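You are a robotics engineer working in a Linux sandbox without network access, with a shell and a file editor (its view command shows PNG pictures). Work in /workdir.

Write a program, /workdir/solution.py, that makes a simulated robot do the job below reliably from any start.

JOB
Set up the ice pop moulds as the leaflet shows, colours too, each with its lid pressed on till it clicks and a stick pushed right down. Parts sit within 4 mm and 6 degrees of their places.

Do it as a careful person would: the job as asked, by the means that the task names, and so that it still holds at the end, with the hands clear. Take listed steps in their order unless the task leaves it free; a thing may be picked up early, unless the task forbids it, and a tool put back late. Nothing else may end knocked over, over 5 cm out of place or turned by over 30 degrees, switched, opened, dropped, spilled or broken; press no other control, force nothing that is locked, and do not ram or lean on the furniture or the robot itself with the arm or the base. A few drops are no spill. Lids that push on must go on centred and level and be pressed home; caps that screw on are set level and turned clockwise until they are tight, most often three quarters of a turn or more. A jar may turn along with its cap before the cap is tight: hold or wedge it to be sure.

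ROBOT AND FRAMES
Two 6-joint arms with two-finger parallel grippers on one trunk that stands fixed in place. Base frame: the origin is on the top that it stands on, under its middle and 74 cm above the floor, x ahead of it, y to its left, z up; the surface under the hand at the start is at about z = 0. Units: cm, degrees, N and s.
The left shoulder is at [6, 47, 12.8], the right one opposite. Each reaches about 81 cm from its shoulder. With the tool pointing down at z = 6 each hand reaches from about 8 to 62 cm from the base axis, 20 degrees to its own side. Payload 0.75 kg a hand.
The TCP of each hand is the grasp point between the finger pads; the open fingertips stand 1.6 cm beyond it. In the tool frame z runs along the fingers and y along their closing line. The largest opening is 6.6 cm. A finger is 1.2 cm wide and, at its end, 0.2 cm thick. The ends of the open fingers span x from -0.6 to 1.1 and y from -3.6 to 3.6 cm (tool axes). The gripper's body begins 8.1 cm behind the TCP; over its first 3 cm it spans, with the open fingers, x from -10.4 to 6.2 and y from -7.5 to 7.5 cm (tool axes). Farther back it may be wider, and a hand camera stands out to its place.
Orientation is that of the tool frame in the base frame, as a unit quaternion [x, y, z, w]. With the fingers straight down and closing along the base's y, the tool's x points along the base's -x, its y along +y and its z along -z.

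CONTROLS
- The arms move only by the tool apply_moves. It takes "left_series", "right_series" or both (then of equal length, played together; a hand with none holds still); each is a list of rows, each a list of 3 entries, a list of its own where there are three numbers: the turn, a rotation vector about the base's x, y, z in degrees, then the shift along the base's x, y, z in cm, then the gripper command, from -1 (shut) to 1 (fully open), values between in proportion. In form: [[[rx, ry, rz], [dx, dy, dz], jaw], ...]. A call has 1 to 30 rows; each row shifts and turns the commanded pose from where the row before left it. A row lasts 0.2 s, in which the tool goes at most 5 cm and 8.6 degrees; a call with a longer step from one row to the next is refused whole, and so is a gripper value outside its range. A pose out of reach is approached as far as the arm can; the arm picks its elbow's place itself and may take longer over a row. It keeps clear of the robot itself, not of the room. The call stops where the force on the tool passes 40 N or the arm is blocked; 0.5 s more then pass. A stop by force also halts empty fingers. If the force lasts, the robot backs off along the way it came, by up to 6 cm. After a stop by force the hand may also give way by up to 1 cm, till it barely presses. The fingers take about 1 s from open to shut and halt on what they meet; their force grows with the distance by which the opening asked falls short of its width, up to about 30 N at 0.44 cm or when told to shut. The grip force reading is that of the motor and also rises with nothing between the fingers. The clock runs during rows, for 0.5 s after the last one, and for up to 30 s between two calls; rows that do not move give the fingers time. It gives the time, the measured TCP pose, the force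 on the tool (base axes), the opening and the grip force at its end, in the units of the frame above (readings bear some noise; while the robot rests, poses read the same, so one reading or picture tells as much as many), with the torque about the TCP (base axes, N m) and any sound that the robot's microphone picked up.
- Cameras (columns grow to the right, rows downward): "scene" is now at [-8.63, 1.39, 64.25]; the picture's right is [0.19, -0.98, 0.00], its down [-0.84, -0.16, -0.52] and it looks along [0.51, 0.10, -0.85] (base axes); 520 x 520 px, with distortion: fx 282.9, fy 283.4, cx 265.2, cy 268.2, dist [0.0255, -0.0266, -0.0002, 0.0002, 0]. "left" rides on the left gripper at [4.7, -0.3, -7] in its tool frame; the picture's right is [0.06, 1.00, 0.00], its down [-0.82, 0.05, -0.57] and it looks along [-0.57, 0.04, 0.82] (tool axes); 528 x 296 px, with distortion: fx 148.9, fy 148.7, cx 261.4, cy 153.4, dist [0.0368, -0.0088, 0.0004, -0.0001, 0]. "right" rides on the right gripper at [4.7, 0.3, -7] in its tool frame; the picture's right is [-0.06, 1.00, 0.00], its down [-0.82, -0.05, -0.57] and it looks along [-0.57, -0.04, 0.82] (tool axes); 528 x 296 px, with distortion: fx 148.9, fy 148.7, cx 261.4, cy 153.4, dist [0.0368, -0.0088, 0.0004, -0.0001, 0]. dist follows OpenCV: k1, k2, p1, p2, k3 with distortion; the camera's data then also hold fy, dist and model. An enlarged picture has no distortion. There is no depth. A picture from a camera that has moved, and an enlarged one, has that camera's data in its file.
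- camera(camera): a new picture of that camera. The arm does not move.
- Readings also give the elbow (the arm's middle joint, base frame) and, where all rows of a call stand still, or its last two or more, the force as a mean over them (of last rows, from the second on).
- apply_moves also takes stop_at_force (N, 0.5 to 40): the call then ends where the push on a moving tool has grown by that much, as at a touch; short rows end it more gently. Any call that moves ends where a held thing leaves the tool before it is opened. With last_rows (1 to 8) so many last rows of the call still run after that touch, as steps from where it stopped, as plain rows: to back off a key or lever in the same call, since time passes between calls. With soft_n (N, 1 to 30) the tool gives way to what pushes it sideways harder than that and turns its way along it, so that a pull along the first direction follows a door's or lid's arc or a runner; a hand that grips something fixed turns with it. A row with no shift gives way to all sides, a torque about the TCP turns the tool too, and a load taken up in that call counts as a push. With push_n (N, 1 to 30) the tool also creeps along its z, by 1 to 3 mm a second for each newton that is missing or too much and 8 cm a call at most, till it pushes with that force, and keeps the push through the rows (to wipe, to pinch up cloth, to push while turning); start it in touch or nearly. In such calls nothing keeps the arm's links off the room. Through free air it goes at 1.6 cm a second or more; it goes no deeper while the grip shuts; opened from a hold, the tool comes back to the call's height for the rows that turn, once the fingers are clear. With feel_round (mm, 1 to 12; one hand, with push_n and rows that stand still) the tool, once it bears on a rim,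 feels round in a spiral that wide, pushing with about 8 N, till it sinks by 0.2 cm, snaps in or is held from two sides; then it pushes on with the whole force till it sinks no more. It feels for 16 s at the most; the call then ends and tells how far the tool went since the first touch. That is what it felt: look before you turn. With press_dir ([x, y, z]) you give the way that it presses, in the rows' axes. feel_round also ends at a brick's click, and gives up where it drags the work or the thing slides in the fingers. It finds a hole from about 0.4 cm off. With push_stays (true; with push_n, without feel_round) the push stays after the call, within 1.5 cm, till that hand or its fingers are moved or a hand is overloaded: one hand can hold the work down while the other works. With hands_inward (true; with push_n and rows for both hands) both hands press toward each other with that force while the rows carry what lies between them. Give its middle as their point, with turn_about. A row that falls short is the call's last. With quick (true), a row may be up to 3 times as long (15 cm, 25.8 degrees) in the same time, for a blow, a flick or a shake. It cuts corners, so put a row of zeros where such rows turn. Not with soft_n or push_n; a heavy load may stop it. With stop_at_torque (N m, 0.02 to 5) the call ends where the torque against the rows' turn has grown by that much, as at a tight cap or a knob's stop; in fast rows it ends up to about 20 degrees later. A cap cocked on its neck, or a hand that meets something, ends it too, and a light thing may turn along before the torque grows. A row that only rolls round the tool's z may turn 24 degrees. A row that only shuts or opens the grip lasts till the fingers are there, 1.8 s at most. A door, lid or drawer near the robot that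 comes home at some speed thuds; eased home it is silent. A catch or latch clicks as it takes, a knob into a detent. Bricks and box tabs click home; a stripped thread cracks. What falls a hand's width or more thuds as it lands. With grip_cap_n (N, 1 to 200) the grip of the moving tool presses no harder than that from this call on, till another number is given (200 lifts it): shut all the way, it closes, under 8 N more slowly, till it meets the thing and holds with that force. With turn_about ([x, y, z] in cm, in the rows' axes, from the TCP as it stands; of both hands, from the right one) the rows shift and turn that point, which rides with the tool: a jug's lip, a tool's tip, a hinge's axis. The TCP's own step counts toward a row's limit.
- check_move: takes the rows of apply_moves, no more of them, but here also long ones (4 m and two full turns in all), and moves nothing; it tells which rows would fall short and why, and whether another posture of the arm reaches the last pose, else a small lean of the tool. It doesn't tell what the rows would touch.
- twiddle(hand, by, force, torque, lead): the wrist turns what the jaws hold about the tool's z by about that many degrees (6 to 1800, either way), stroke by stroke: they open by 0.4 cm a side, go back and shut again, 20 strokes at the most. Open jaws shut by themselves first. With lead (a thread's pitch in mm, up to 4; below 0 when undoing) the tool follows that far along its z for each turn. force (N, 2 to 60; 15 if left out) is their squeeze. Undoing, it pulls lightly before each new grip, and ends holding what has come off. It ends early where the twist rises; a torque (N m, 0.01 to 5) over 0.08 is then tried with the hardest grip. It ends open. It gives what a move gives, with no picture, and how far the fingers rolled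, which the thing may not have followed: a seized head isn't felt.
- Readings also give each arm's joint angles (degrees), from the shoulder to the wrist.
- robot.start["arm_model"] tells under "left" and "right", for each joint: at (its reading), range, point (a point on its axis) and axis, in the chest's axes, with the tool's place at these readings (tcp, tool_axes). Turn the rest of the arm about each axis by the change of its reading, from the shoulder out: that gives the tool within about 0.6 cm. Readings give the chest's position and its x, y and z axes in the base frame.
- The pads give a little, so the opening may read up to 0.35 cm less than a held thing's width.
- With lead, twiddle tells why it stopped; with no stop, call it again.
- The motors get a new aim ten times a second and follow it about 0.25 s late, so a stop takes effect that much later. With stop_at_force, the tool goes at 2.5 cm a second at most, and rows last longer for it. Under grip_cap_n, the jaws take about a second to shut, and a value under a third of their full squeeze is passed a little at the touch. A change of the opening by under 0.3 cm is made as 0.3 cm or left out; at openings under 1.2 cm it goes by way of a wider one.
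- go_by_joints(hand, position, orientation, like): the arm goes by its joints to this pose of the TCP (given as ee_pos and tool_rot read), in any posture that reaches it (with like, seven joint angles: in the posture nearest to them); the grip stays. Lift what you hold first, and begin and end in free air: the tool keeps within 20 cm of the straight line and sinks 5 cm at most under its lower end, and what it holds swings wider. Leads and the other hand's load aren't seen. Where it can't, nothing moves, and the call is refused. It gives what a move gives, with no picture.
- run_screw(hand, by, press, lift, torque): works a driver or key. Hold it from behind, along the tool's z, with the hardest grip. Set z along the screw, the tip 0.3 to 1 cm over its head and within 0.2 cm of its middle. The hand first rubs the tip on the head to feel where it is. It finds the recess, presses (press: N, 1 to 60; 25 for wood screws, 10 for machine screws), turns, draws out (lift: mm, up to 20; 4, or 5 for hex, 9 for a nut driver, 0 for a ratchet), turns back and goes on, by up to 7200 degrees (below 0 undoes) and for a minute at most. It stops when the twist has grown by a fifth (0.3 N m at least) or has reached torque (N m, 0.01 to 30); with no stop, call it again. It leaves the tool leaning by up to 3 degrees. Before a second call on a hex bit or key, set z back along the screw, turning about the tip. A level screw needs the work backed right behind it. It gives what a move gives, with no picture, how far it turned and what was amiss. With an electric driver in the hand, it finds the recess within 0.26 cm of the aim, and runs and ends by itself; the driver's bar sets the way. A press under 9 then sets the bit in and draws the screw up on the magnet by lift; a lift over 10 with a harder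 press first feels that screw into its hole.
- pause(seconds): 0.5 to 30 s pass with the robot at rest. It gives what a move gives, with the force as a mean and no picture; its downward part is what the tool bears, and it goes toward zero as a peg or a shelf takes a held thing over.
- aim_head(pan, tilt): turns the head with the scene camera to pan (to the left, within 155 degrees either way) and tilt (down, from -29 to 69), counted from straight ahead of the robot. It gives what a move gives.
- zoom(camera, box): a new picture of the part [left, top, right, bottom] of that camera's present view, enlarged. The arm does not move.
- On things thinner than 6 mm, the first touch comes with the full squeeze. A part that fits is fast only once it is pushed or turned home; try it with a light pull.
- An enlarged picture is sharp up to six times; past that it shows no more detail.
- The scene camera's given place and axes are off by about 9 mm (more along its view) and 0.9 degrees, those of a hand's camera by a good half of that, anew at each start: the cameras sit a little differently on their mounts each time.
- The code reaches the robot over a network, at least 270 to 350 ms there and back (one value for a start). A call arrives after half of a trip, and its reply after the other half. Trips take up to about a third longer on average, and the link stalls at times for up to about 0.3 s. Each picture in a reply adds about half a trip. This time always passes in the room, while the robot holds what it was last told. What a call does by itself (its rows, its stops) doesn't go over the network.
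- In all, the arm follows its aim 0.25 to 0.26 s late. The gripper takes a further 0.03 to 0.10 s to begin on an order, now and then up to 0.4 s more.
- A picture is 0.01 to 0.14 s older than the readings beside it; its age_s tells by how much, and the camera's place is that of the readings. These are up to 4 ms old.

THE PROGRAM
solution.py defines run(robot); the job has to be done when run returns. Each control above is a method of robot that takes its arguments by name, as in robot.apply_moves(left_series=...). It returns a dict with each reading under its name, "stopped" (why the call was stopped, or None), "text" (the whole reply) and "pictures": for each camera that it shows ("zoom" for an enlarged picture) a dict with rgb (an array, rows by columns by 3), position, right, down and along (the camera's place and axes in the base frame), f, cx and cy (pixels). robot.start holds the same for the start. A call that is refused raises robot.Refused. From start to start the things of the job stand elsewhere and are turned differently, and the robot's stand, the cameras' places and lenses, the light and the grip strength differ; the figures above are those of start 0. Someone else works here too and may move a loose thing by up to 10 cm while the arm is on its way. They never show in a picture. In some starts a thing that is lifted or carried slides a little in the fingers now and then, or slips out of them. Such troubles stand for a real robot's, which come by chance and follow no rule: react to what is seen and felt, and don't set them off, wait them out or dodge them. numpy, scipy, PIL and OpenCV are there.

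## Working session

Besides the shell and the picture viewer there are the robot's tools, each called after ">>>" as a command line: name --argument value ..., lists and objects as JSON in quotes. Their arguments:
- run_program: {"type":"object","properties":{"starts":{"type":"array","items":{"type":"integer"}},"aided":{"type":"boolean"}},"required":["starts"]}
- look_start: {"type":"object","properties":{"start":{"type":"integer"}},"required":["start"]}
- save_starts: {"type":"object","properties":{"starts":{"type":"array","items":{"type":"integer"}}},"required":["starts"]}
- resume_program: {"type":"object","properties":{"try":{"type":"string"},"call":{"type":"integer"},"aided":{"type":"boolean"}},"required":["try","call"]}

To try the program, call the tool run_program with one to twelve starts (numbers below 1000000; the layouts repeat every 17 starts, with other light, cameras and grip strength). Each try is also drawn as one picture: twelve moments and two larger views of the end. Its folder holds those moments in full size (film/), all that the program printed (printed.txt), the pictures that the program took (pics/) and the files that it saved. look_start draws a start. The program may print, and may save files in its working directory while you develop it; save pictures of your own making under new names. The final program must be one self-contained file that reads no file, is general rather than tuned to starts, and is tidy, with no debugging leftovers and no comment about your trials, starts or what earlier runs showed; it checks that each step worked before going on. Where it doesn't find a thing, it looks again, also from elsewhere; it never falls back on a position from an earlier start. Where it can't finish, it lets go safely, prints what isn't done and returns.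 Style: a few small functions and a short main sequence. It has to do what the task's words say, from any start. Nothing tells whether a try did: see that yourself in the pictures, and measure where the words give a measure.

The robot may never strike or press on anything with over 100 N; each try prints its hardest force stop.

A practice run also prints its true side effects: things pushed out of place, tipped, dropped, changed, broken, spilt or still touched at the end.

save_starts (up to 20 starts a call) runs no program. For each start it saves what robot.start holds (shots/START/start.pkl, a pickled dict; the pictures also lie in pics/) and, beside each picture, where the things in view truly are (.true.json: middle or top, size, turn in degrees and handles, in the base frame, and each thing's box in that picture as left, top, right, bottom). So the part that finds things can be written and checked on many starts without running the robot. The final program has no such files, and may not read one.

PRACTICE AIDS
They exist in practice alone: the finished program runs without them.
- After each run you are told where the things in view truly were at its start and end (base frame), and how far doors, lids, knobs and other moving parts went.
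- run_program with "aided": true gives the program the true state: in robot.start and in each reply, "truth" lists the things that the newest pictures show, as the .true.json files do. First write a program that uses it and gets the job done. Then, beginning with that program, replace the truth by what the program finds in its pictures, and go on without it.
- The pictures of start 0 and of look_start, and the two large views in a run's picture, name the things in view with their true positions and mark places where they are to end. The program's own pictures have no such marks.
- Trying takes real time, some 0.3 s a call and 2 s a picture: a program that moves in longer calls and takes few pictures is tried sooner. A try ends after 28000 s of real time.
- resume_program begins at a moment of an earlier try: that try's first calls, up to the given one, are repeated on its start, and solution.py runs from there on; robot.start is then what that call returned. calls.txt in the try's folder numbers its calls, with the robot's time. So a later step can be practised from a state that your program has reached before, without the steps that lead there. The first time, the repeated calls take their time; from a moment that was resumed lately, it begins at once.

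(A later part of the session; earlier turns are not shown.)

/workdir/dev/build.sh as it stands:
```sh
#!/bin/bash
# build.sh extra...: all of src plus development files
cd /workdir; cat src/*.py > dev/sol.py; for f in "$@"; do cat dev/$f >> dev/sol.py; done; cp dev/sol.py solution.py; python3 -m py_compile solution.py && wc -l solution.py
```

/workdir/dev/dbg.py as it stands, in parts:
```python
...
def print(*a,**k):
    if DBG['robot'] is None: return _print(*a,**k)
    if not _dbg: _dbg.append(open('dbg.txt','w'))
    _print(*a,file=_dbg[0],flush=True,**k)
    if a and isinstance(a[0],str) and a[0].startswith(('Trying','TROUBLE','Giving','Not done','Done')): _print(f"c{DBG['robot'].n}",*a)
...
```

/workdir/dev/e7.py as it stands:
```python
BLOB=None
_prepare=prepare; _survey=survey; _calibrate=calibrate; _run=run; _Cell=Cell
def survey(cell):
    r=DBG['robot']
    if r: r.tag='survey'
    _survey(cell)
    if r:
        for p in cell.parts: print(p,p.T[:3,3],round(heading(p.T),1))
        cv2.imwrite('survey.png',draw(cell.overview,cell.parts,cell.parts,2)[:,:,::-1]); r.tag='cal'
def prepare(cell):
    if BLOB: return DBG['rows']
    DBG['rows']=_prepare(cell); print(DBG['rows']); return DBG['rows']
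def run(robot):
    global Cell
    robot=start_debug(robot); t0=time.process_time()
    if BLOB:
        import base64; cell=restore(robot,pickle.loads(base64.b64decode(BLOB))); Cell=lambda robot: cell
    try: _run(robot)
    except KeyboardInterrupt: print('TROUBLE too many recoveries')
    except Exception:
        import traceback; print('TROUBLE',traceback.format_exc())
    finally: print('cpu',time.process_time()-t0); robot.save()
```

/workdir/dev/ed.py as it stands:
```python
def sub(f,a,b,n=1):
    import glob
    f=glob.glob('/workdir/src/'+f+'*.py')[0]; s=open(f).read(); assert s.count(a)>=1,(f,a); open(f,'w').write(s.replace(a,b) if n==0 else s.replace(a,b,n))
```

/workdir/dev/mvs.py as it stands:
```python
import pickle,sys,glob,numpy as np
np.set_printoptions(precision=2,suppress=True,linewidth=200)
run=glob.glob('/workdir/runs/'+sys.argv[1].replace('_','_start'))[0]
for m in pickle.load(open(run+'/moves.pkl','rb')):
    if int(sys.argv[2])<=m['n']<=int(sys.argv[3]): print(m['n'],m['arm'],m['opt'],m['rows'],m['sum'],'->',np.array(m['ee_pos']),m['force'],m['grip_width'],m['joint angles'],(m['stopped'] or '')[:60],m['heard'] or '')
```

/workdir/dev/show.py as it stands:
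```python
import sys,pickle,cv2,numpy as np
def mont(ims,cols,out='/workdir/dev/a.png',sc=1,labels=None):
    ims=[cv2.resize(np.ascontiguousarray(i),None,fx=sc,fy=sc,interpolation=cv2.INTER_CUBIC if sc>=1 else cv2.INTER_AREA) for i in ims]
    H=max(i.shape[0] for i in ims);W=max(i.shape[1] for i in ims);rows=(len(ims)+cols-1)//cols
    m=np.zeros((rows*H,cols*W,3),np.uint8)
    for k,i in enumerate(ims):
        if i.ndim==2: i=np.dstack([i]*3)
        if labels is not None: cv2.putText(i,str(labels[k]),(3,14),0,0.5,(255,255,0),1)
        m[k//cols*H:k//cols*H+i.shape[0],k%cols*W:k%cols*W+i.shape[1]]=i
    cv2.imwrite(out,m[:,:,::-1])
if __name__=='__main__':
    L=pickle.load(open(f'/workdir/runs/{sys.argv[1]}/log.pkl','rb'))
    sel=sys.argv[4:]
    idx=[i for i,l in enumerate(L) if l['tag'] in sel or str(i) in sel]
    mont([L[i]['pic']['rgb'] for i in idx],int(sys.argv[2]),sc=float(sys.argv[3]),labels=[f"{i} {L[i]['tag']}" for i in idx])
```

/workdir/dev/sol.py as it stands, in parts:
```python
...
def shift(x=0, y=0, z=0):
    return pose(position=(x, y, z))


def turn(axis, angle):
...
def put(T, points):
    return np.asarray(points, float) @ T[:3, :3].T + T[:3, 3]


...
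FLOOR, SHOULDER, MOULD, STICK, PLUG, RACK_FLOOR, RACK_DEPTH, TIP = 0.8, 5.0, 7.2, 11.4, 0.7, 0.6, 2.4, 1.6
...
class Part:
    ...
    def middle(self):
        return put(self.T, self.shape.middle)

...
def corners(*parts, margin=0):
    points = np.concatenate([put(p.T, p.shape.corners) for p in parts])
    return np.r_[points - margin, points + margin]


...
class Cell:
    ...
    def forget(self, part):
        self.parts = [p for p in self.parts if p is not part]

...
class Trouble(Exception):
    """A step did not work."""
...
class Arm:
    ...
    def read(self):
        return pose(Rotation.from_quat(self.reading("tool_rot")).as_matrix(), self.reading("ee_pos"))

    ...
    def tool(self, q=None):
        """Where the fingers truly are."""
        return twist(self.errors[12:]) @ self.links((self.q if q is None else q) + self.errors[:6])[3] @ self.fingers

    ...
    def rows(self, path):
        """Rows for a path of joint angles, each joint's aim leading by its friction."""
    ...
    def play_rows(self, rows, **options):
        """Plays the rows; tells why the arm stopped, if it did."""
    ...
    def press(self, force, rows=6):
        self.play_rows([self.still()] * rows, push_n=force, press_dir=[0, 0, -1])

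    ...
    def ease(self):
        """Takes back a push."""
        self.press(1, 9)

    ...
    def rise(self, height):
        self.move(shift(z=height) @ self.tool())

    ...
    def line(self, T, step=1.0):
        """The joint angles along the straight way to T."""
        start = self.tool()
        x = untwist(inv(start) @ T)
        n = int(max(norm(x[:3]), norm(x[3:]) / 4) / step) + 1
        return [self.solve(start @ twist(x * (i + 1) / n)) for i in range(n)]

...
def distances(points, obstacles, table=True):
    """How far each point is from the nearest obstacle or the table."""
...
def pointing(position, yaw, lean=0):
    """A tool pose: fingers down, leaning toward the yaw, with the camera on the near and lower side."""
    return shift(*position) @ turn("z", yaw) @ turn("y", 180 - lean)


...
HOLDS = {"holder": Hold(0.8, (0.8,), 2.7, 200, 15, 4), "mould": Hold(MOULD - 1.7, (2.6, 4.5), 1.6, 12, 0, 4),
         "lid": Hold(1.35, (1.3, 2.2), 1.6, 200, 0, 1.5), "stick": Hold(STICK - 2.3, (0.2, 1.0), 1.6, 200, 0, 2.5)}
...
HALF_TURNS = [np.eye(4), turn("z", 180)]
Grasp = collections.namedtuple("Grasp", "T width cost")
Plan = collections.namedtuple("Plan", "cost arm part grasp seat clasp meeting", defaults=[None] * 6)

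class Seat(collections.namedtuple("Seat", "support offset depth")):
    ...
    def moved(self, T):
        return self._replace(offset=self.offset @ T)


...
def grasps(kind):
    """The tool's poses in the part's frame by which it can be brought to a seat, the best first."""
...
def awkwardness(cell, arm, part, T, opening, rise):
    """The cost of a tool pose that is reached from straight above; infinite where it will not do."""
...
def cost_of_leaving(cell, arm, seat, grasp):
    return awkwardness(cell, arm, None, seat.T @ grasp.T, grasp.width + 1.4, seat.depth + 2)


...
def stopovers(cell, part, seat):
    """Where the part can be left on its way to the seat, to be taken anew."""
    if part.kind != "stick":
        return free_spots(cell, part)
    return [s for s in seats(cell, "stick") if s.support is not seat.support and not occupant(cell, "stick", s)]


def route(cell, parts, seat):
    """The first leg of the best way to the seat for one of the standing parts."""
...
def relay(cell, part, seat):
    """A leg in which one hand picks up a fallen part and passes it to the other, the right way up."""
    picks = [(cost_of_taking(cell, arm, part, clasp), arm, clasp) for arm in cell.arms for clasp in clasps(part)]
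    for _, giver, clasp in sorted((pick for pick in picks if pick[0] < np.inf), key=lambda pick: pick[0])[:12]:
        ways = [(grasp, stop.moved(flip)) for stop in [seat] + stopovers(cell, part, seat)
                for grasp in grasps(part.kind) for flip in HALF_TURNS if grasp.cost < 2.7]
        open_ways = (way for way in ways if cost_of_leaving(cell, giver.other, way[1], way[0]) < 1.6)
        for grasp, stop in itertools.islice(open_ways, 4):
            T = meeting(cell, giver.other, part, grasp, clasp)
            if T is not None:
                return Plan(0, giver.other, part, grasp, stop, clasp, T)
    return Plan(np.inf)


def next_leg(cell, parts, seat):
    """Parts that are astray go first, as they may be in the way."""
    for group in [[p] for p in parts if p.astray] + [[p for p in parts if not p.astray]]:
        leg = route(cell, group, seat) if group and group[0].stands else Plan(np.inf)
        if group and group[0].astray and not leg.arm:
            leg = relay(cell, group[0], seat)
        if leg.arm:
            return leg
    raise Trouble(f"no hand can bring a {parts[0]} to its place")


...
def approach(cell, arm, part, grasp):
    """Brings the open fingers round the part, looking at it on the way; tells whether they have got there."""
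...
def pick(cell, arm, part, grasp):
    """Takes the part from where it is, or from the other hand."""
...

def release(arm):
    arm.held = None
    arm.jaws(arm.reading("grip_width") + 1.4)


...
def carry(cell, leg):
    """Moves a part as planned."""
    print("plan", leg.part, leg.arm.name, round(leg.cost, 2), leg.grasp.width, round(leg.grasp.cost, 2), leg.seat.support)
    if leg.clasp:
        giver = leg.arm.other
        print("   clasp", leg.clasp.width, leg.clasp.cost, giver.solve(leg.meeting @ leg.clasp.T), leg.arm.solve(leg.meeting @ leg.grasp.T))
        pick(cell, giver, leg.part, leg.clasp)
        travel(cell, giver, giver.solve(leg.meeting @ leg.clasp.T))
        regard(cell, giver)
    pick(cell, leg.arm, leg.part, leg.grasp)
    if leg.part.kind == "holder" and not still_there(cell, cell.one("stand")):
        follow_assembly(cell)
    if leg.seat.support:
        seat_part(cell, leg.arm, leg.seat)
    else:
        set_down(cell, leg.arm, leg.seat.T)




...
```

```bash
cd /workdir/dev; cat mc.py; cat ed.py; cat fin.py; cat md.py; cat ckp.py; ls ../runs | tail -20
```

```text
from ckp import *
import time
rng=np.random.default_rng(int(sys.argv[2]) if len(sys.argv)>2 else 0); kind=sys.argv[1]; tot=bad=0; tmax=0
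runs={}
for r in sorted(glob.glob('/workdir/runs/02[2-5]_*')):
    if 'Done' in open(r+'/dbg.txt').read(): runs[int(r.split('start')[1])%17]=r.split('/')[-1].replace('start','')
for lay,name in sorted(runs.items()):
    run=glob.glob('/workdir/runs/'+name.replace('_','_start'))[0]
    ns=[int(l.split(' c ')[1].split()[0]) for l in open(run+'/dbg.txt') if l.startswith('CARRY') and kind in l]; res=''
    for n in [ns[0],ns[2],ns[-2],ns[-1],ns[-1],ns[-1]]:
        cell=ck(name,n); free=[s for s in seats(cell,kind) if not occupant(cell,kind,s)]
        seat=max(free,key=lambda s:norm(s.T[:3,3]-cell.arms[kind!='mould'].shoulder)); loose=cell.all(kind,False); part=loose[rng.integers(len(loose))] if loose else None
        if not part: continue
        a=part.T[:2,3].copy()
        for _ in range(100):
            xy=a+(seat.T[:2,3]-a)*rng.uniform(0,1)+rng.normal(size=2)*6
            R={'lid':turn('x',180),'mould':turn('x',88),'stick':turn('x',90)}[kind]
            q=centred(part.at(turn('z',rng.uniform(0,360))@R),np.r_[xy,0]); q.T=shift(z=-corners(q)[:,2].min())@q.T
            pts=put(q.T,np.linspace([0,0,0],[0,0,q.shape.corners[:,2].max()],8)); w={'lid':2,'mould':2.2,'stick':.5}[kind]
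            if distances(pts,[p for p in cell.parts+cell.fixtures if p is not part],False).min()>w and xy[0]>2: break
        part.T=q.T; part.astray=True; t=time.process_time(); tot+=1
        try: leg=next_leg(cell,[part],seat); pass
        except Trouble:
            bad+=1; can=[a.name[0] for a in cell.arms if any(cost_of_taking(cell,a,part,c)<np.inf for c in clasps(part))]
            best=max((clearance(cell,a,[a.solve(T),a.solve(shift(z=4)@T)],[part],c.width+1.6,.45).min(),i,j) for i,a in enumerate(cell.arms) for j,c in enumerate(clasps(part)) for T in [grasp_pose(part,c)] if abs(T[2,1])<.45 and T[2,2]<-.45 and a.reaches(T) and a.reaches(shift(z=4)@T)) if any(a.reaches(grasp_pose(part,c)) and a.reaches(shift(z=4)@grasp_pose(part,c)) and abs((part.T@c.T)[2,1])<.45 and (part.T@c.T)[2,2]<-.45 for a in cell.arms for c in clasps(part)) else None
            if best:
                a=cell.arms[best[1]]; c=clasps(part)[best[2]]; B,r=balls(a,a.solve(grasp_pose(part,c)),c.width+1.6)
                o=min((p for p in cell.parts+cell.fixtures if p is not part),key=lambda p:(distances(B,[p],False)-r).min()); res+=f" {o.kind}{'S' if o.seat else ''} {best[0]:.1f} ball {np.argmin(distances(B,[o],False)-r)}"
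            else: res+=' unreachable'
            res+=f" [{len(free)} free, can {can}, at {xy.round()} near {distances(pts,[p for p in cell.parts+cell.fixtures if p is not part],False).min():.1f}]"
        tmax=max(tmax,time.process_time()-t)
    res and print(lay,res)
print(bad,tot,tmax)
def sub(f,a,b,n=1):
    import glob
    f=glob.glob('/workdir/src/'+f+'*.py')[0]; s=open(f).read(); assert s.count(a)>=1,(f,a); open(f,'w').write(s.replace(a,b) if n==0 else s.replace(a,b,n))
from rp import *
import glob
def check(run):
    L=pickle.load(open(run+'/log.pkl','rb')); tr=[l for l in L if l['cam']=='scene' and l['box'] is None][-1]['truth']
    if not tr: return 'no truth'
    T=lambda t: shift(*t['centre'])@turn('z',t['yaw']); g=lambda k:[t for t in tr if k in t['name']]
    half=lambda a:(a+90)%180-90
    st=g('stand')[0]; out=[]
    def errs(items,places,z):
        e=[]
        for t in items:
            x=put(inv(T(st)),t['centre']); p=min(places,key=lambda p:norm(x[:2]-p)); e.append([norm(x[:2]-p),t['centre'][2]-z,abs(half(t['yaw']-st['yaw'])),t.get('tilt') or 0])
        return f"{len(e)} {np.abs(e).max(0).round(2).tolist()}" if e else '0'
    return ' | '.join([errs(g('holder'),[(0,0)],6.2),errs([t for t in tr if t['name'].endswith('pop mould')],SLOTS,4.4),errs(g('lid'),SLOTS,8.5),errs(g('pop stick'),SLOTS,6.9)])
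for run in sorted(glob.glob(f'/workdir/runs/{sys.argv[1]}_*')): print(run[-8:],check(run))
from ckp import *
def made(name):
    run=glob.glob('/workdir/runs/'+name.replace('_','_start'))[0]; L={l['n']:l for l in pickle.load(open(run+'/log.pkl','rb'))}; s=int(run.split('start')[1]); st=pickle.load(open(f'/workdir/shots/{s%17}/start.pkl','rb')); out=[]
    for m in pickle.load(open(run+'/made.pkl','rb')):
        views=[]
        for n,T,g in m['views']:
            v=View(L[n]['pic'],g); v.T=T; v.truth=L[n]['truth']; views.append(v)
        out.append(dict(m,views=views,cell=restore(R(st),m['ck'])))
    return out
from rp import *
import glob
class R: 
    def __init__(s,st): s.start=st
def ck(name,n=None):
    run=glob.glob('/workdir/runs/'+name.replace('_','_start'))[0]; C=pickle.load(open(run+'/ck.pkl','rb'))
    if n is None: return sorted(C)
    s=int(run.split('start')[1]); st=pickle.load(open(f'/workdir/shots/{s%17}/start.pkl','rb'))
    return restore(R(st),C[n])
def why(cell,arm,part,T,opening,rise):
    ends=[T,shift(z=rise)@T]
    if abs(T[2,1])>.4: return 'tilt'
    for i,e in enumerate(ends):
        q=arm.solve(e)
        if not arm.reaches(e): return 'far%d'%i if q[2]<=BEND+14 else 'lim%d'%np.argmax((q<LIMITS[0])|(q>LIMITS[1]))
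    room=clearance(cell,arm,[arm.solve(e) for e in ends],[part],opening,.45).min()
    return 'r%.1f'%room if room<.4 else 'OK'
023_start250
023_start251
023_start252
024_start242
024_start244
024_start247
024_start300
024_start301
024_start302
024_start303
024_start304
024_start305
025_start242
025_start244
025_start247
025_start303
025_start306
025_start307
025_start308
025_start309
```

```bash
cd /workdir/dev; cat > /tmp/p.py <<'EOF'
from ed import *
sub('g_','''    for _, giver, clasp in sorted((pick for pick in picks if pick[0] < np.inf), key=lambda pick: pick[0])[:12]:
        ways = [(grasp, stop.moved(flip)) for stop in [seat] + stopovers(cell, part, seat)
                for grasp in grasps(part.kind) for flip in HALF_TURNS if grasp.cost < 2.7]
        open_ways = (way for way in ways if cost_of_leaving(cell, giver.other, way[1], way[0]) < 1.6)
        for grasp, stop in itertools.islice(open_ways, 4):
''','''    picks = sorted((pick for pick in picks if pick[0] < np.inf), key=lambda pick: pick[0])[:12]
    for (_, giver, clasp), width in itertools.product(picks, HOLDS[part.kind].widths):
        ways = [(grasp, stop.moved(flip)) for stop in [seat] + stopovers(cell, part, seat)
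                for grasp in grasps(part.kind) for flip in HALF_TURNS if grasp.cost < 2.7 and grasp.width == width]
        open_ways = (way for way in ways if cost_of_leaving(cell, giver.other, way[1], way[0]) < 1.6)
        for grasp, stop in itertools.islice(open_ways, 4):
''')
EOF
python3 /tmp/p.py; cd ..; dev/build.sh dbg.py e7.py; cd dev; (time python3 mc.py lid > /tmp/lid.txt) 2>&1 | grep real & (time python3 mc.py mould > /tmp/mould.txt) 2>&1 | grep real; wait; cat /tmp/lid.txt /tmp/mould.txt
```

```text
1847 solution.py
real	0m22.402s
real	1m58.312s
0  holderS 0.6 ball 24 [1 free, can ['l', 'r'], at [17. -1.] near 2.7]
3  lid 1.2 ball 8 [6 free, can ['r'], at [ 5. -7.] near 2.9]
5  holderS 0.8 ball 4 [4 free, can ['r'], at [22.  0.] near 2.7]
6  holderS 1.1 ball 4 [6 free, can ['l'], at [29. 32.] near 2.8]
7  holderS 1.3 ball 11 [4 free, can ['r'], at [ 15. -12.] near 3.2]
10  lid 1.0 ball 14 [4 free, can ['r'], at [ 31. -24.] near 2.3] holderS 0.4 ball 25 [2 free, can ['l', 'r'], at [22. -4.] near 2.4]
11  holderS 0.3 ball 11 [1 free, can [], at [14. -4.] near 2.0]
12  foot 1.1 ball 21 [1 free, can ['r'], at [ 18. -38.] near 2.2]
15  holderS 0.2 ball 18 [1 free, can [], at [17.  5.] near 2.1] pole 1.3 ball 48 [1 free, can ['l', 'r'], at [ 8. -5.] near 3.3]
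16  lid 1.4 ball 0 [6 free, can ['r'], at [ 39. -44.] near 3.2] pole 0.6 ball 3 [4 free, can ['r'], at [ 9. -7.] near 2.3] stand 1.1 ball 0 [1 free, can ['r'], at [ 23. -13.] near 2.5]
14 102 10.619410340999998
0  holderS 0.3 ball 27 [6 free, can [], at [37. 10.] near 3.9] unreachable [1 free, can [], at [25. 38.] near 9.2] holderS -0.5 ball 4 [1 free, can [], at [18. 25.] near 3.3]
1  holderS -0.2 ball 5 [2 free, can [], at [20. 17.] near 2.5]
2  mould -0.1 ball 20 [6 free, can [], at [31. 26.] near 2.6] holderS 0.2 ball 11 [4 free, can [], at [27. 11.] near 4.4]
3  mould -0.2 ball 6 [6 free, can [], at [11. 28.] near 3.7] holderS -0.8 ball 11 [4 free, can [], at [11. 16.] near 3.8]
5  mould -0.2 ball 5 [6 free, can [], at [40. 36.] near 5.4]
6  unreachable [6 free, can [], at [24. 43.] near 2.2] holderS -0.5 ball 18 [2 free, can [], at [32. 35.] near 2.3] holderS -0.4 ball 25 [1 free, can [], at [24. 30.] near 3.9]
7  mould 0.1 ball 6 [6 free, can [], at [28. 10.] near 2.3] holderS -0.7 ball 11 [4 free, can [], at [34. -4.] near 2.3] holderS 0.4 ball 25 [1 free, can [], at [27. 11.] near 4.6] holderS -0.6 ball 18 [1 free, can [], at [16. 10.] near 2.9]
9  holderS -0.6 ball 18 [1 free, can [], at [24. 23.] near 2.2]
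13  holderS 0.3 ball 11 [4 free, can [], at [27. 22.] near 4.1]
14  mould -0.6 ball 4 [6 free, can [], at [45. 34.] near 2.6] mould -1.1 ball 9 [4 free, can [], at [28. 27.] near 2.5]
15  holderS -0.1 ball 18 [1 free, can [], at [20.  2.] near 2.9]
16  holderS -0.6 ball 4 [4 free, can [], at [31.  7.] near 3.4]
22 102 1.0752725719999994Traceback (most recent call last):
  File "/tmp/p.py", line 1, in <module>
    from ed import *
ModuleNotFoundError: No module named 'ed'
```

```bash
cd /workdir/dev; export PYTHONPATH=/workdir/dev; python3 /tmp/p.py; cd ..; dev/build.sh dbg.py e7.py; cd dev; (time python3 mc.py lid > /tmp/lid.txt) 2>&1 | grep real & (time python3 mc.py stick > /tmp/stick.txt) 2>&1 | grep real; wait; cat /tmp/lid.txt /tmp/stick.txt
```

```text
1848 solution.py
real	0m0.058s
real	0m0.061s
```

```bash
cd /workdir/dev; head -20 rp.py; python3 mc.py lid 2>&1 | tail
```

```text
import sys; sys.path.insert(0,'/workdir/dev')
from sol import *
import sol
from show import mont
def load(run):
    L={l['n']:l for l in pickle.load(open(f'/workdir/runs/{run}/log.pkl','rb'))}
    F=pickle.load(open(f'/workdir/runs/{run}/fits.pkl','rb')); out={}
    for k,f in F.items():
        views=[]
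        for n,T,g in f['views']:
            v=View(L[n]['pic'],g); v.T=T; v.cam=L[n]['cam']; v.truth=L[n]['truth']; views.append(v)
        out[k]=dict(f,views=views,parts=[Part(*p) for p in f['parts']],others=[Part(*p) for p in f['others']],k=k,run=run)
    return out
def redo(f,sigma=None,least=None):
    parts=[Part(p.kind,p.colour,p.T) for p in f['parts']]; others=[Part(p.kind,p.colour,p.T) for p in f['others']]
    sol._track(f['views'],parts,f['sigma'] if sigma is None else sigma,others,f['pivot'],0 if least is None else least)
    r=sol._fit(f['views'],parts,f['pivot'],[1e-4]*6,[int(2*min(f['views'][0].focal[0],700)/300+2)],others)
    return r,parts,others
def pic(f,r,moved,others,sc=1,i=0):
    im=draw_fit(f['views'][i],moved,others+moved,sc); cv2.putText(im,f"{f['run'][9:]}:{f['k']} {r.share:.2f} {r.count:.0f}",(3,14),0,.5,(255,255,0),1); return im
11  holderS 0.3 ball 11 [1 free, can [], at [14. -4.] near 2.0]
15  holderS 0.2 ball 18 [1 free, can [], at [17.  5.] near 2.1]
2 102 1.1698218300000036
```

```bash
cd /workdir/dev; cat > p.py <<'EOF'
from ed import *
sub('g_','''def next_leg(cell, parts, seat):
    """Parts that are astray go first, as they may be in the way."""
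    for group in [[p] for p in parts if p.astray] + [[p for p in parts if not p.astray]]:
        leg = route(cell, group, seat) if group and group[0].stands else Plan(np.inf)
        if group and group[0].astray and not leg.arm:
            leg = relay(cell, group[0], seat)
        if leg.arm:
            return leg
''','''def way_out(cell, part):
    """A leg in which shut fingers, pressed on a fallen part, draw it to where there is more room for a hand."""
    others = [p for p in cell.parts + cell.fixtures if p is not part]
    top, options = np.r_[part.middle[:2], corners(part)[:, 2].max()], []
    for step in (put(turn("z", angle), [7, 0, 0]) for angle in range(0, 360, 30) if top[2] < 5):
        room = [distances(corners(part) + k * step, others, table=False).min() for k in (0, 0.3, 0.6, 1)]
        if min(room) > min(room[0] - 0.2, 0.5):
            options.append((0.4 * norm(top + step - [28, 0, 0]) - min(room[-1], 6), step))
    for _, step in sorted(options, key=lambda option: option[0]):
        best = Plan(np.inf)
        for arm, yaw, lean in itertools.product(cell.arms, range(0, 360, 20), range(-30, 61, 15)):
            T = pointing(top, yaw, lean) @ shift(z=-TIP)
            cost = abs(lean) / 20 + sum(awkwardness(cell, arm, part, shift(*k * step) @ T, 0.1, 4) for k in (0, 0.5, 1))
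            if cost < best.cost:
                best = Plan(cost, arm, part, Grasp(inv(part.T) @ T, 0, 0), step=step)
        if best.arm:
            return best
    return Plan(np.inf)


def next_leg(cell, parts, seat):
    """Parts that are astray go first, as they may be in the way."""
    for group in [[p] for p in parts if p.astray] + [[p for p in parts if not p.astray]]:
        leg = route(cell, group, seat) if group and group[0].stands else Plan(np.inf)
        if group and group[0].astray and not leg.arm:
            leg = relay(cell, group[0], seat)
        if group and group[0].astray and not leg.arm:
            leg = way_out(cell, group[0])
        if leg.arm:
            return leg
''')
sub('g_','''"cost arm part grasp seat clasp meeting", defaults=[None] * 6''','''"cost arm part grasp seat clasp meeting step", defaults=[None] * 7''')
EOF
python3 p.py; cd ..; dev/build.sh dbg.py e7.py; cd dev; python3 - <<'EOF'
s=open('mc.py').read()
s=s.replace("        try: leg=next_leg(cell,[part],seat); pass\n","""        try:
            for it in range(4):
                leg=next_leg(cell,[part],seat)
                if leg.step is None: break
                part.T=shift(*leg.step)@part.T; drags[it]+=1
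            else: raise Trouble
""").replace("tmax=0\n","tmax=0; drags=[0]*4\n").replace("print(bad,tot,tmax)","print(bad,tot,tmax,drags)")
open('mc.py','w').write(s)
EOF
(python3 mc.py mould; python3 mc.py lid) > /tmp/mould.txt 2>&1 & python3 mc.py stick > /tmp/stick.txt 2>&1; wait; cat /tmp/mould.txt /tmp/stick.txt
```

```text
1870 solution.py
3  holderS -0.8 ball 11 [4 free, can [], at [11. 16.] near 3.8]
1 102 4.378533226 [22, 3, 1, 1]
0 102 1.4814592190000013 [2, 0, 0, 0]
1  unreachable [6 free, can [], at [58. -4.] near 8.2]
6  unreachable [5 free, can [], at [54.  0.] near 0.7]
9  stick 0.3 ball 34 [5 free, can [], at [54.  1.] near 0.9] unreachable [2 free, can [], at [56. -1.] near 2.1]
4 102 2.6237195090000007 [6, 0, 0, 0]
```

```bash
cd /workdir/dev; cat > p.py <<'EOF'
from ed import *
sub('h_','''def release(arm):''','''def drag(cell, arm, part, grasp, step):
    """Draws the part over the table; it has to be found anew after that."""
    cell.tried.append((arm, part, grasp))
    arm.opening = 0
    if approach(cell, arm, part, grasp):
        arm.press(3)
        arm.play_rows(arm.rows(arm.line(shift(*step) @ arm.tool(), 0.4)), push_n=3, press_dir=[0, 0, -1])
        arm.ease()
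    cell.forget(part)
    arm.rise(3)
    raise Trouble(f"the {part} lay where no hand could get round it")


def release(arm):''')
sub('h_','''    if leg.clasp:
        giver = leg.arm.other
''','''    if leg.step is not None:
        drag(cell, leg.arm, leg.part, leg.grasp, leg.step)
    if leg.clasp:
        giver = leg.arm.other
''')
EOF
python3 p.py; cd ..; dev/build.sh dbg.py e7.py; cat dev/resume.py; grep -n -E "clasp|Trying|MADE" runs/025_*/dbg.txt | cut -c1-220
```

```text
1885 solution.py
import sys,pickle,base64,glob
run=glob.glob('/workdir/runs/'+sys.argv[1].replace('_','_start'))[0]; ck=pickle.load(open(run+'/ck.pkl','rb')); n=int(sys.argv[2])
s=open('/workdir/dev/sol.py').read().replace('BLOB=None','BLOB=%r'%base64.b64encode(pickle.dumps(ck[n])).decode())
open('/workdir/solution.py','w').write(s); print(run,n)
runs/025_start244/dbg.txt:49:   MADE 1 c 109 (array([18.04, 65.83,  3.75]), array([0., 0., 1.]), -155, False, 0) cpu 7.0
runs/025_start244/dbg.txt:61:Trying again: the blue holder has slipped out of the fingers.
runs/025_start244/dbg.txt:83:   MADE 2 c 160 None cpu 7.5
runs/025_start244/dbg.txt:86:   MADE 3 c 168 (array([58.33,  8.32,  1.2 ]), array([0., 0., 1.]), 170, False, 0) cpu 6.9
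runs/025_start244/dbg.txt:371:Trying again: the wood stick has slipped out of the fingers.
runs/025_start244/dbg.txt:381:   MADE 4 c 603 (array([ 15.17, -12.16,   0.42]), array([-0.36,  0.93,  0.  ]), -159, True, 0) cpu 12.1
runs/025_start244/dbg.txt:386:   clasp 1.0 1.0345789748900103e-05 [ 50.3    8.95  85.58  35.67  51.52 -50.31] [  48.38    5.09   85.49   35.7    55.63 -145.61]
runs/025_start247/dbg.txt:50:Trying again: the green mould has slipped out of the fingers.
runs/025_start247/dbg.txt:71:   MADE 1 c 126 (array([30.68, 28.06,  1.05]), array([-0.72,  0.7 ,  0.04]), 46, True, 0) cpu 7.6
runs/025_start247/dbg.txt:74:   MADE 2 c 132 (array([16.66, 32.83,  0.91]), array([-0.92,  0.4 ,  0.03]), -114, True, 0) cpu 7.2
runs/025_start247/dbg.txt:79:   clasp 4.17 0.4086100520828252 [ 51.08   8.15  89.86  34.96  48.77 123.56] [  50.77    7.54   84.62   32.42   54.84 -139.98]
runs/025_start247/dbg.txt:148:   clasp 4.17 1.3040074256570051 [ 38.36  20.29  77.04  52.93  53.24 148.87] [35.57 25.23 66.99 50.74 59.85 40.91]
runs/025_start303/dbg.txt:162:Trying again: the fingers did not get hold of the white lid.
runs/025_start303/dbg.txt:176:   MADE 1 c 289 (array([ 19.18, -12.69,   1.05]), array([0., 0., 1.]), -75, False, 0) cpu 10.3
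runs/025_start307/dbg.txt:202:Trying again: the fingers did not get hold of the white lid.
runs/025_start307/dbg.txt:215:   MADE 1 c 339 (array([ 38.94, -13.86,   1.05]), array([0., 0., 1.]), -65, False, 0) cpu 10.8
```

```bash
cd /workdir/dev; grep -n CARRY ../runs/025_start244/dbg.txt | tail -8; grep -n CARRY ../runs/025_start247/dbg.txt | head -8; sed -n 45,90p ../runs/025_start244/dbg.txt | cut -c1-200
```

```text
340:CARRY wood stick c 540 t 987.3
365:CARRY wood stick c 573 t 1048.8
384:CARRY wood stick c 603 t 1109.2
415:CARRY wood stick c 652 t 1213.8
440:CARRY wood stick c 684 t 1278.7
465:CARRY wood stick c 713 t 1335.1
490:CARRY wood stick c 746 t 1402.5
515:CARRY wood stick c 778 t 1462.0
32:CARRY blue holder c 63 t 113.8
44:CARRY green mould c 86 t 161.2
77:CARRY green mould c 132 t 241.1
98:CARRY pink mould c 170 t 333.2
114:CARRY yellow mould c 196 t 387.6
130:CARRY yellow mould c 221 t 437.4
146:CARRY green mould c 244 t 477.6
174:CARRY pink mould c 295 t 586.5
   still there wood stick 0.97 128
   still there wood stick 0.96 125
   still there wood stick 0.92 122
   made out pink mould 518 0.99 [18.04 65.84  3.55] [0. 0. 1.] 0
   MADE 1 c 109 (array([18.04, 65.83,  3.75]), array([0., 0., 1.]), -155, False, 0) cpu 7.0
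   TRUTH pink ice pop mould [18.1, 65.8, 3.6] 25.0 0
{'pink': (28.0, 30), 'green': (9.6, 73), 'yellow': (55.6, 51)}
{'pink': (29.6, 47), 'green': (9.9, 26), 'yellow': (59.8, 69)}
[['pink', 'yellow', 'green'], ['green', 'pink', 'yellow']]
CARRY blue holder c 113 t 185.4
plan blue holder left 0.16 0.8 0.16 steel stand
   fit#3 c116 holderx1 ok 1.00 n 248 tries 1 [-0.07  0.07 -0.02 -0.01  0.09 -0.13]
   fit#4 c118 holderx1 ok 0.99 n 235 tries 1 [-0.02 -0.02  0.01 -0.01  0.03 -0.02]
   width 0.73 [-3.   2.5  0.5] [-0.13  0.05 -0.08 -0.05 -0.21 -0.22]
   still there steel stand 0.74 158
   !! c 127 stopped in row 6 (left hand): the held thing left the tool; the commanded pose is now the measured one None
Trying again: the blue holder has slipped out of the fingers.
   group steel stand [ 0.09 -0.01  0.01 -0.    0.    0.29]
   still there wood row 0.93 248
   still there pink mould 0.96 135
   still there green mould 0.95 155
   still there green mould 0.97 151
   still there yellow mould 0.98 160
   still there yellow mould 0.91 175
   still there white lid 1.0 131
   still there white lid 0.98 121
   still there white lid 1.0 150
   still there white lid 1.0 157
   still there white lid 0.99 132
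   still there white lid 0.91 137
   still there pink mould 0.92 40
   still there wood stick 0.95 137
   still there wood stick 0.96 133
   still there wood stick 0.94 128
   still there wood stick 0.96 130
   still there wood stick 0.97 125
   still there wood stick 0.92 122
   made out blue holder 0 0.24 [53.39  8.86  0.45] [ 0.67 -0.73 -0.13] 0
   MADE 2 c 160 None cpu 7.5
   TRUTH mould holder [58.3, 8.3, 1.2] -10.0 0
   made out blue holder 498 0.98 [58.33  8.32  1.16] [ 0. -0.  1.] 0
   MADE 3 c 168 (array([58.33,  8.32,  1.2 ]), array([0., 0., 1.]), 170, False, 0) cpu 6.9
   TRUTH mould holder [58.3, 8.3, 1.2] -10.0 0
   stock {'leaflet': 1, 'stand': 1, 'mould': 6, 'lid': 6, 'rack': 1, 'stick': 6, 'holder': 1} missing []
CARRY blue holder c 174 t 280.3
plan blue holder left 1.0 0.8 1.0 steel stand
```

```bash
cd /workdir; cat > dev/e8.py <<'EOF'
_relay=relay
def relay(cell,part,seat):
    DBG['nr']=DBG.get('nr',0)+1
    return Plan(np.inf) if DBG['nr']<=2 else _relay(cell,part,seat)
_seat_part=seat_part
def seat_part(*a):
    _seat_part(*a); raise KeyboardInterrupt
_drag=drag
def drag(cell,arm,part,grasp,step):
    print('   DRAG',part.middle,step,arm.name,(part.T@grasp.T)[:3,2]); return _drag(cell,arm,part,grasp,step)
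EOF
dev/build.sh dbg.py e7.py e8.py; python3 dev/resume.py 025_247 132; cat runs/025_start247/calls.txt | sed -n 130,134p | cut -c1-150
```

```text
1895 solution.py
/workdir/runs/025_start247 132
130 237.8 s zoom
131 241.1 s apply_moves
132 241.5 s zoom
133 254.0 s apply_moves
134 254.4 s zoom
```

>>> resume_program --try "025_start247" --call 132 --aided true

```text
start 247: the program ran to its end; ended at 249 s after 2 calls; force stops 0; side effects: none; picture: runs/026_start247/film.png
truly, at the start (base frame, cm): ice pop mould stand middle [22.7, 9.8, 3.1], turned -151.0 degrees; mould holder middle [56.9, 9.4, 1.2], turned -19.0 degrees; pink ice pop mould middle [26.1, 60.4, 3.6], turned 91.0 degrees; yellow ice pop mould middle [15.4, 27.8, 3.6], turned -100.0 degrees; green ice pop mould middle [23.7, 31.0, 3.6], turned -74.0 degrees; green ice pop mould middle [34.9, 28.0, 3.6], turned 129.0 degrees; pink ice pop mould middle [27.0, 42.7, 3.6], turned -62.0 degrees; yellow ice pop mould middle [42.9, 36.4, 3.6], turned -78.0 degrees; ice pop stick middle [55.4, -5.9, 6.3], turned -82.0 degrees; ice pop stick middle [56.1, -9.2, 6.3], turned -82.0 degrees; ice pop stick middle [56.6, -12.6, 6.3], turned -82.0 degrees; ice pop stick middle [56.9, -16.0, 6.3], turned -82.0 degrees; ice pop stick middle [57.6, -19.3, 6.3], turned -82.0 degrees; ice pop stick middle [58.1, -22.7, 6.3], turned -82.0 degrees; mould lid middle [14.2, -8.7, 1.1], turned -72.0 degrees; mould lid middle [28.9, -20.9, 1.1], turned -103.0 degrees
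truly, at the end (base frame, cm): ice pop mould stand middle [22.7, 9.8, 3.1], turned -151.0 degrees; mould holder middle [22.7, 9.9, 6.2], turned -151.0 degrees; pink ice pop mould middle [26.1, 60.4, 3.6], turned 91.0 degrees; yellow ice pop mould middle [15.4, 27.8, 3.6], turned -100.0 degrees; green ice pop mould middle [16.2, 32.7, 1.2], turned -113.0 degrees; green ice pop mould middle [30.3, 27.9, 1.2], turned -134.0 degrees; pink ice pop mould middle [27.0, 42.7, 3.6], turned -62.0 degrees; yellow ice pop mould middle [42.9, 36.4, 3.6], turned -78.0 degrees; ice pop stick middle [55.4, -5.9, 6.3], turned -82.0 degrees; ice pop stick middle [56.1, -9.2, 6.3], turned -82.0 degrees; ice pop stick middle [56.6, -12.6, 6.3], turned -82.0 degrees; ice pop stick middle [56.9, -16.0, 6.3], turned -82.0 degrees; ice pop stick middle [57.6, -19.3, 6.3], turned -82.0 degrees; ice pop stick middle [58.1, -22.7, 6.3], turned -82.0 degrees; mould lid middle [14.2, -8.7, 1.1], turned -72.0 degrees; mould lid middle [28.9, -20.9, 1.1], turned -103.0 degrees
c2 Not done: 6 of 6 moulds, 6 of 6 lids, 6 of 6 sticks.
c2 TROUBLE Traceback (most recent call last):
  File "solution.py", line 1881, in run
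    try: _run(robot)
         ~~~~^^^^^^^
  File "solution.py", line 1740, in run
    assemble(cell, rows)
    ~~~~~~~~^^^^^^^^^^^^
  File "solution.py", line 1698, in assemble
    mount_all(cell, "mould", rows[0], slots[:3], left)
    ~~~~~~~~~^^^^^^^^^^^^^^^^^^^^^^^^^^^^^^^^^^^^^^^^^
  File "solution.py", line 1691, in mount_all
    persist(mount, cell, kind, colour, seat)
    ~~~~~~~^^^^^^^^^^^^^^^^^^^^^^^^^^^^^^^^^
  File "solution.py", line 1647, in persist
    return step(cell, *arguments)
  File "solution.py", line 1683, in mount
    carry(cell, leg)
    ~~~~~^^^^^^^^^^^
  File "solution.py", line 1844, in carry
    return _carry(cell,leg)
  File "solution.py", line 1442, in carry
    print("plan", leg.part, leg.arm.name, round(leg.cost, 2), leg.grasp.width, round(leg.grasp.cost, 2), leg.seat.support)
                                                                                                         ^^^^^^^^^^^^^^^^
AttributeError: 'NoneType' object has no attribute 'support'
```

```bash
cd /workdir; sed -i 's/round(leg.grasp.cost, 2), leg.seat.support)/round(leg.grasp.cost, 2), leg.seat and leg.seat.support)/' src/h_hands.py; dev/build.sh dbg.py e7.py e8.py; python3 dev/resume.py 025_247 132
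```

```text
1895 solution.py
/workdir/runs/025_start247 132
```

>>> resume_program --try "025_start247" --call 132 --aided true

```text
start 247: the program ran to its end; ended at 484 s after 126 calls; force stops 0; side effects: none; picture: runs/027_start247/film.png
truly, at the start (base frame, cm): ice pop mould stand middle [22.7, 9.8, 3.1], turned -151.0 degrees; mould holder middle [56.9, 9.4, 1.2], turned -19.0 degrees; pink ice pop mould middle [26.1, 60.4, 3.6], turned 91.0 degrees; yellow ice pop mould middle [15.4, 27.8, 3.6], turned -100.0 degrees; green ice pop mould middle [23.7, 31.0, 3.6], turned -74.0 degrees; green ice pop mould middle [34.9, 28.0, 3.6], turned 129.0 degrees; pink ice pop mould middle [27.0, 42.7, 3.6], turned -62.0 degrees; yellow ice pop mould middle [42.9, 36.4, 3.6], turned -78.0 degrees; ice pop stick middle [55.4, -5.9, 6.3], turned -82.0 degrees; ice pop stick middle [56.1, -9.2, 6.3], turned -82.0 degrees; ice pop stick middle [56.6, -12.6, 6.3], turned -82.0 degrees; ice pop stick middle [56.9, -16.0, 6.3], turned -82.0 degrees; ice pop stick middle [57.6, -19.3, 6.3], turned -82.0 degrees; ice pop stick middle [58.1, -22.7, 6.3], turned -82.0 degrees; mould lid middle [14.2, -8.7, 1.1], turned -72.0 degrees; mould lid middle [28.9, -20.9, 1.1], turned -103.0 degrees
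truly, at the end (base frame, cm): ice pop mould stand middle [22.7, 9.8, 3.1], turned -151.0 degrees; mould holder middle [22.7, 9.8, 6.2], turned -151.0 degrees; pink ice pop mould middle [26.1, 60.4, 3.6], turned 91.0 degrees; yellow ice pop mould middle [15.4, 27.8, 3.6], turned -100.0 degrees; green ice pop mould middle [22.0, 32.6, 1.2], turned -112.0 degrees; green ice pop mould middle [18.4, 3.3, 4.4], turned 29.0 degrees; pink ice pop mould middle [27.0, 42.7, 3.6], turned -62.0 degrees; yellow ice pop mould middle [42.9, 36.4, 3.6], turned -78.0 degrees; ice pop stick middle [55.4, -5.9, 6.3], turned -82.0 degrees; ice pop stick middle [56.1, -9.2, 6.3], turned -82.0 degrees; ice pop stick middle [56.6, -12.6, 6.3], turned -82.0 degrees; ice pop stick middle [56.9, -16.0, 6.3], turned -82.0 degrees; ice pop stick middle [57.6, -19.3, 6.3], turned -82.0 degrees; ice pop stick middle [58.1, -22.7, 6.3], turned -82.0 degrees; mould lid middle [14.2, -8.7, 1.1], turned -72.0 degrees; mould lid middle [28.9, -20.9, 1.1], turned -103.0 degrees
c12 Trying again: the green mould lay where no hand could get round it.
c56 Trying again: the green mould lay where no hand could get round it.
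c126 Not done: 5 of 6 moulds, 6 of 6 lids, 6 of 6 sticks.
c126 TROUBLE too many recoveries
```

```bash
cd /workdir; grep -v "still there" runs/027_start247/dbg.txt | cut -c1-200 | head -60; cd dev; python3 mvs.py 027_start247 1 14
```

```text
CARRY green mould c 0 t 241.5
plan green mould left 0.0 0 0 None
   DRAG [30.68 28.06  1.05] [7. 0. 0.] left [ 0. -0. -1.]
   fit#1 c2 mouldx1 ok 0.95 n 221 tries 1 [-0.04 -0.01  0.14  0.22 -1.02 -0.14]
   fit#2 c4 mouldx1 ok 0.96 n 213 tries 1 [ 0.01  0.05  0.04 -0.2  -0.28  0.23]
Trying again: the green mould lay where no hand could get round it.
   group blue holder [ 0.05  0.06  0.01  0.   -0.    0.08]
   made out green mould 441 0.89 [37.05 27.84  1.02] [-0.72  0.7   0.01] 0
   MADE 1 c 44 (array([37.05, 27.84,  1.02]), array([-0.72,  0.7 ,  0.01]), -134, True, 0) cpu 8.1
   TRUTH green ice pop mould [36.6, 27.8, 1.2] -134.0 88
   stock {'leaflet': 1, 'stand': 1, 'mould': 6, 'lid': 6, 'rack': 1, 'holder': 1, 'stick': 6} missing []
CARRY green mould c 44 t 311.8
plan green mould left 2.56 0 0 None
   DRAG [16.66 32.83  0.91] [7. 0. 0.] left [-0.5   0.   -0.87]
   fit#3 c46 mouldx1 ok 0.93 n 183 tries 1 [-0.01  0.04  0.18  0.81 -0.65  0.39]
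   fit#4 c48 mouldx1 ok 0.96 n 195 tries 1 [ 0.03 -0.01  0.04  0.37 -0.31  0.02]
Trying again: the green mould lay where no hand could get round it.
   group blue holder [ 0.05  0.06  0.01  0.   -0.    0.08]
   made out green mould 440 0.87 [22.37 32.73  1.04] [-0.92  0.39  0.04] 0
   MADE 2 c 88 (array([22.37, 32.73,  1.04]), array([-0.92,  0.39,  0.04]), -113, True, 0) cpu 8.3
   TRUTH green ice pop mould [22.0, 32.6, 1.2] -112.0 88
   stock {'leaflet': 1, 'stand': 1, 'mould': 6, 'lid': 6, 'rack': 1, 'holder': 1, 'stick': 6} missing []
CARRY green mould c 88 t 389.8
plan green mould right 0 2.6 0.0 blue holder
   clasp 4.17 0.400674289300745 [ 51.06   8.18  89.83  35.01  48.84 123.57] [50.31  7.81 84.46 32.75 55.05 39.52]
   fit#5 c90 mouldx1 ok 0.94 n 295 tries 1 [ 0.    0.    0.19 -0.46  0.34  0.18]
   fit#6 c92 mouldx1 ok 0.94 n 152 tries 1 [ 0.02  0.01 -0.02  0.25 -0.02  0.04]
   width 4.12 [ 0.8 -0.3  4.9] [ 0.03  0.08  0.13 -0.11  0.27  0.3 ]
   fit#7 c98 mouldx1 ok 0.95 n 257 tries 1 [ 0.01  0.01  0.05 -0.41  0.75 -0.31]
   fit#8 c100 mouldx1 ok 0.91 n 169 tries 1 [ 0.32 -0.16 -0.04 -0.7  -1.8  -2.56]
   fit#9 c102 mouldx1 ok 0.93 n 211 tries 1 [-0.09  0.03  0.07  0.72  0.26  0.51]
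   width 2.45 [ 0.1 -0.3  2.3] [ 0.12 -0.08  0.15  0.05  0.17 -0.01]
   fit#10 c111 mouldx1 ok 0.96 n 238 tries 1 [-0.1   0.   -0.35  0.05  2.65  0.13]
   fit#11 c113 standx2 ok 0.95 n 98 tries 1 [-0.02  0.16  0.09  0.03 -0.   -0.04]
   fit#12 c115 standx2 ok 0.95 n 103 tries 1 [ 0.02  0.02 -0.02  0.02  0.01  0.04]
   over [-0.06 -0.1   4.7  -0.23  0.08  0.23]
   down 3.0999999999999996 True [ 0.06  0.12  3.55  0.43 -0.11 -0.28] [0.5 0.2 0.1]
   down 2.3 True [ 0.08 -0.1   2.31 -0.24  0.07 -0.22] [0.3 0.1 0. ]
   down 0.3 True [ 0.02 -0.13  0.04 -0.14  0.02 -0.05] [0.5 1.7 0.6]
   home [-0.12 -0.18 -0.16 -0.19  0.28  0.17]
   fit#13 c124 standx2 ok 0.97 n 237 tries 1 [-0.05 -0.07  0.    0.04  0.    0.12]
   fit#14 c124 mouldx1 ok 1.00 n 145 tries 1 [-0.12 -0.1  -0.11  0.18 -0.14  0.06]
   inspect True [-0.12 -0.1  -0.11  0.18 -0.14  0.06]
Not done: 5 of 6 moulds, 6 of 6 lids, 6 of 6 sticks.
TROUBLE too many recoveries
cpu 21.47902489Traceback (most recent call last):
  File "/workdir/dev/mvs.py", line 3, in <module>
    run=glob.glob('/workdir/runs/'+sys.argv[1].replace('_','_start'))[0]
        ~~~~~~~~~~~~~~~~~~~~~~~~~~~~~~~~~~~~~~~~~~~~~~~~~~~~~~~~~~~~~^^^
IndexError: list index out of range
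```

View /workdir/runs/027_start247/film.png

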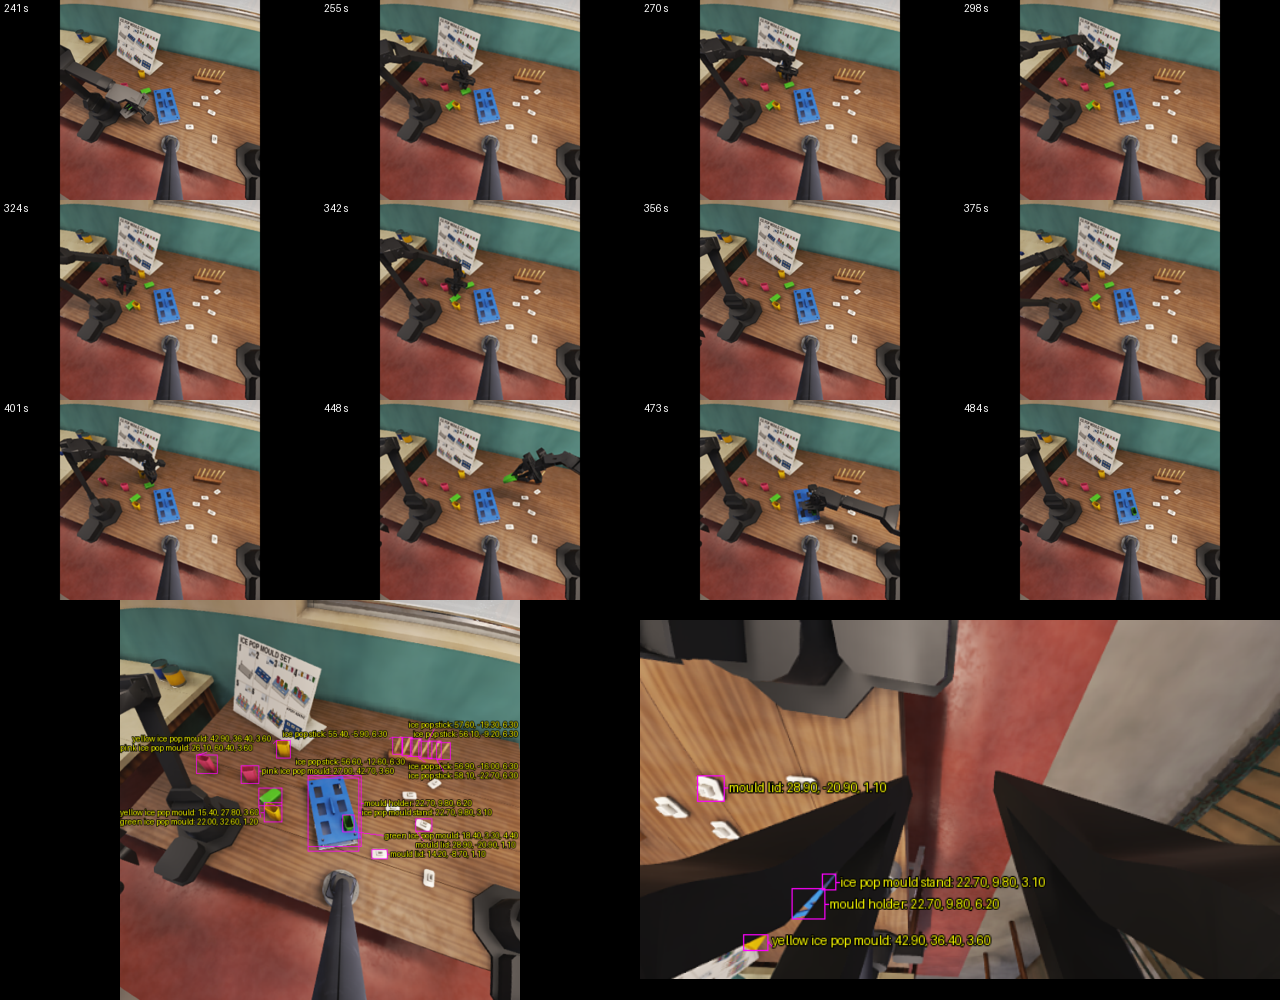

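```bash
cd /workdir; python3 dev/resume.py 025_244 603
```

```text
/workdir/runs/025_start244 603
```

>>> resume_program --try "025_start244" --call 603 --aided true

```text
start 244: the program ran to its end; ended at 1347 s after 124 calls; force stops 0; side effects: none; picture: runs/028_start244/film.png
truly, at the start (base frame, cm): ice pop mould stand middle [29.9, 18.8, 3.1], turned -131.0 degrees; mould holder middle [57.4, 9.2, 1.2], turned -10.0 degrees; pink ice pop mould middle [18.1, 65.8, 3.6], turned 25.0 degrees; yellow ice pop mould middle [23.8, 42.0, 3.6], turned 97.0 degrees; green ice pop mould middle [30.6, 43.8, 3.6], turned 126.0 degrees; green ice pop mould middle [37.7, 44.3, 3.6], turned -162.0 degrees; pink ice pop mould middle [31.9, 50.4, 3.6], turned -83.0 degrees; yellow ice pop mould middle [39.6, 37.6, 3.6], turned -10.0 degrees; ice pop stick middle [51.8, -4.5, 6.3], turned -96.0 degrees; ice pop stick middle [51.7, -7.9, 6.3], turned -96.0 degrees; ice pop stick middle [51.3, -11.2, 6.3], turned -96.0 degrees; ice pop stick middle [50.7, -14.6, 6.3], turned -96.0 degrees; ice pop stick middle [50.6, -18.0, 6.3], turned -96.0 degrees; ice pop stick middle [50.2, -21.4, 6.3], turned -96.0 degrees; mould lid middle [14.7, -5.5, 1.1], turned -108.0 degrees; mould lid middle [20.8, -9.5, 1.1], turned -116.0 degrees
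truly, at the end (base frame, cm): ice pop mould stand middle [29.9, 18.8, 3.1], turned -131.0 degrees; mould holder middle [29.9, 18.9, 6.2], turned -131.0 degrees; pink ice pop mould middle [27.3, 21.2, 4.4], turned -131.0 degrees; yellow ice pop mould middle [22.8, 15.9, 4.4], turned 49.0 degrees; green ice pop mould middle [31.6, 26.2, 4.4], turned 49.0 degrees; green ice pop mould middle [27.9, 11.5, 4.4], turned -131.0 degrees; pink ice pop mould middle [36.8, 21.8, 4.4], turned -131.0 degrees; yellow ice pop mould middle [32.4, 16.7, 4.4], turned -131.0 degrees; ice pop stick middle [51.9, -4.5, 6.3], turned -98.0 degrees; ice pop stick middle [51.4, -7.9, 6.3], turned -98.0 degrees; ice pop stick middle [51.0, -11.3, 6.3], turned -98.0 degrees; ice pop stick middle [50.5, -14.6, 6.3], turned -98.0 degrees; ice pop stick middle [36.7, 21.8, 6.9], turned 48.0 degrees; ice pop stick middle [31.6, 26.2, 6.9], turned -131.0 degrees; mould lid middle [31.6, 26.2, 8.5], turned -131.0 degrees; mould lid middle [27.3, 21.2, 8.5], turned -131.0 degrees
c15 Trying again: the wood stick lay where no hand could get round it.
c52 Trying again: the wood stick lay where no hand could get round it.
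c124 Not done: 4 of 6 sticks.
c124 TROUBLE too many recoveries
```

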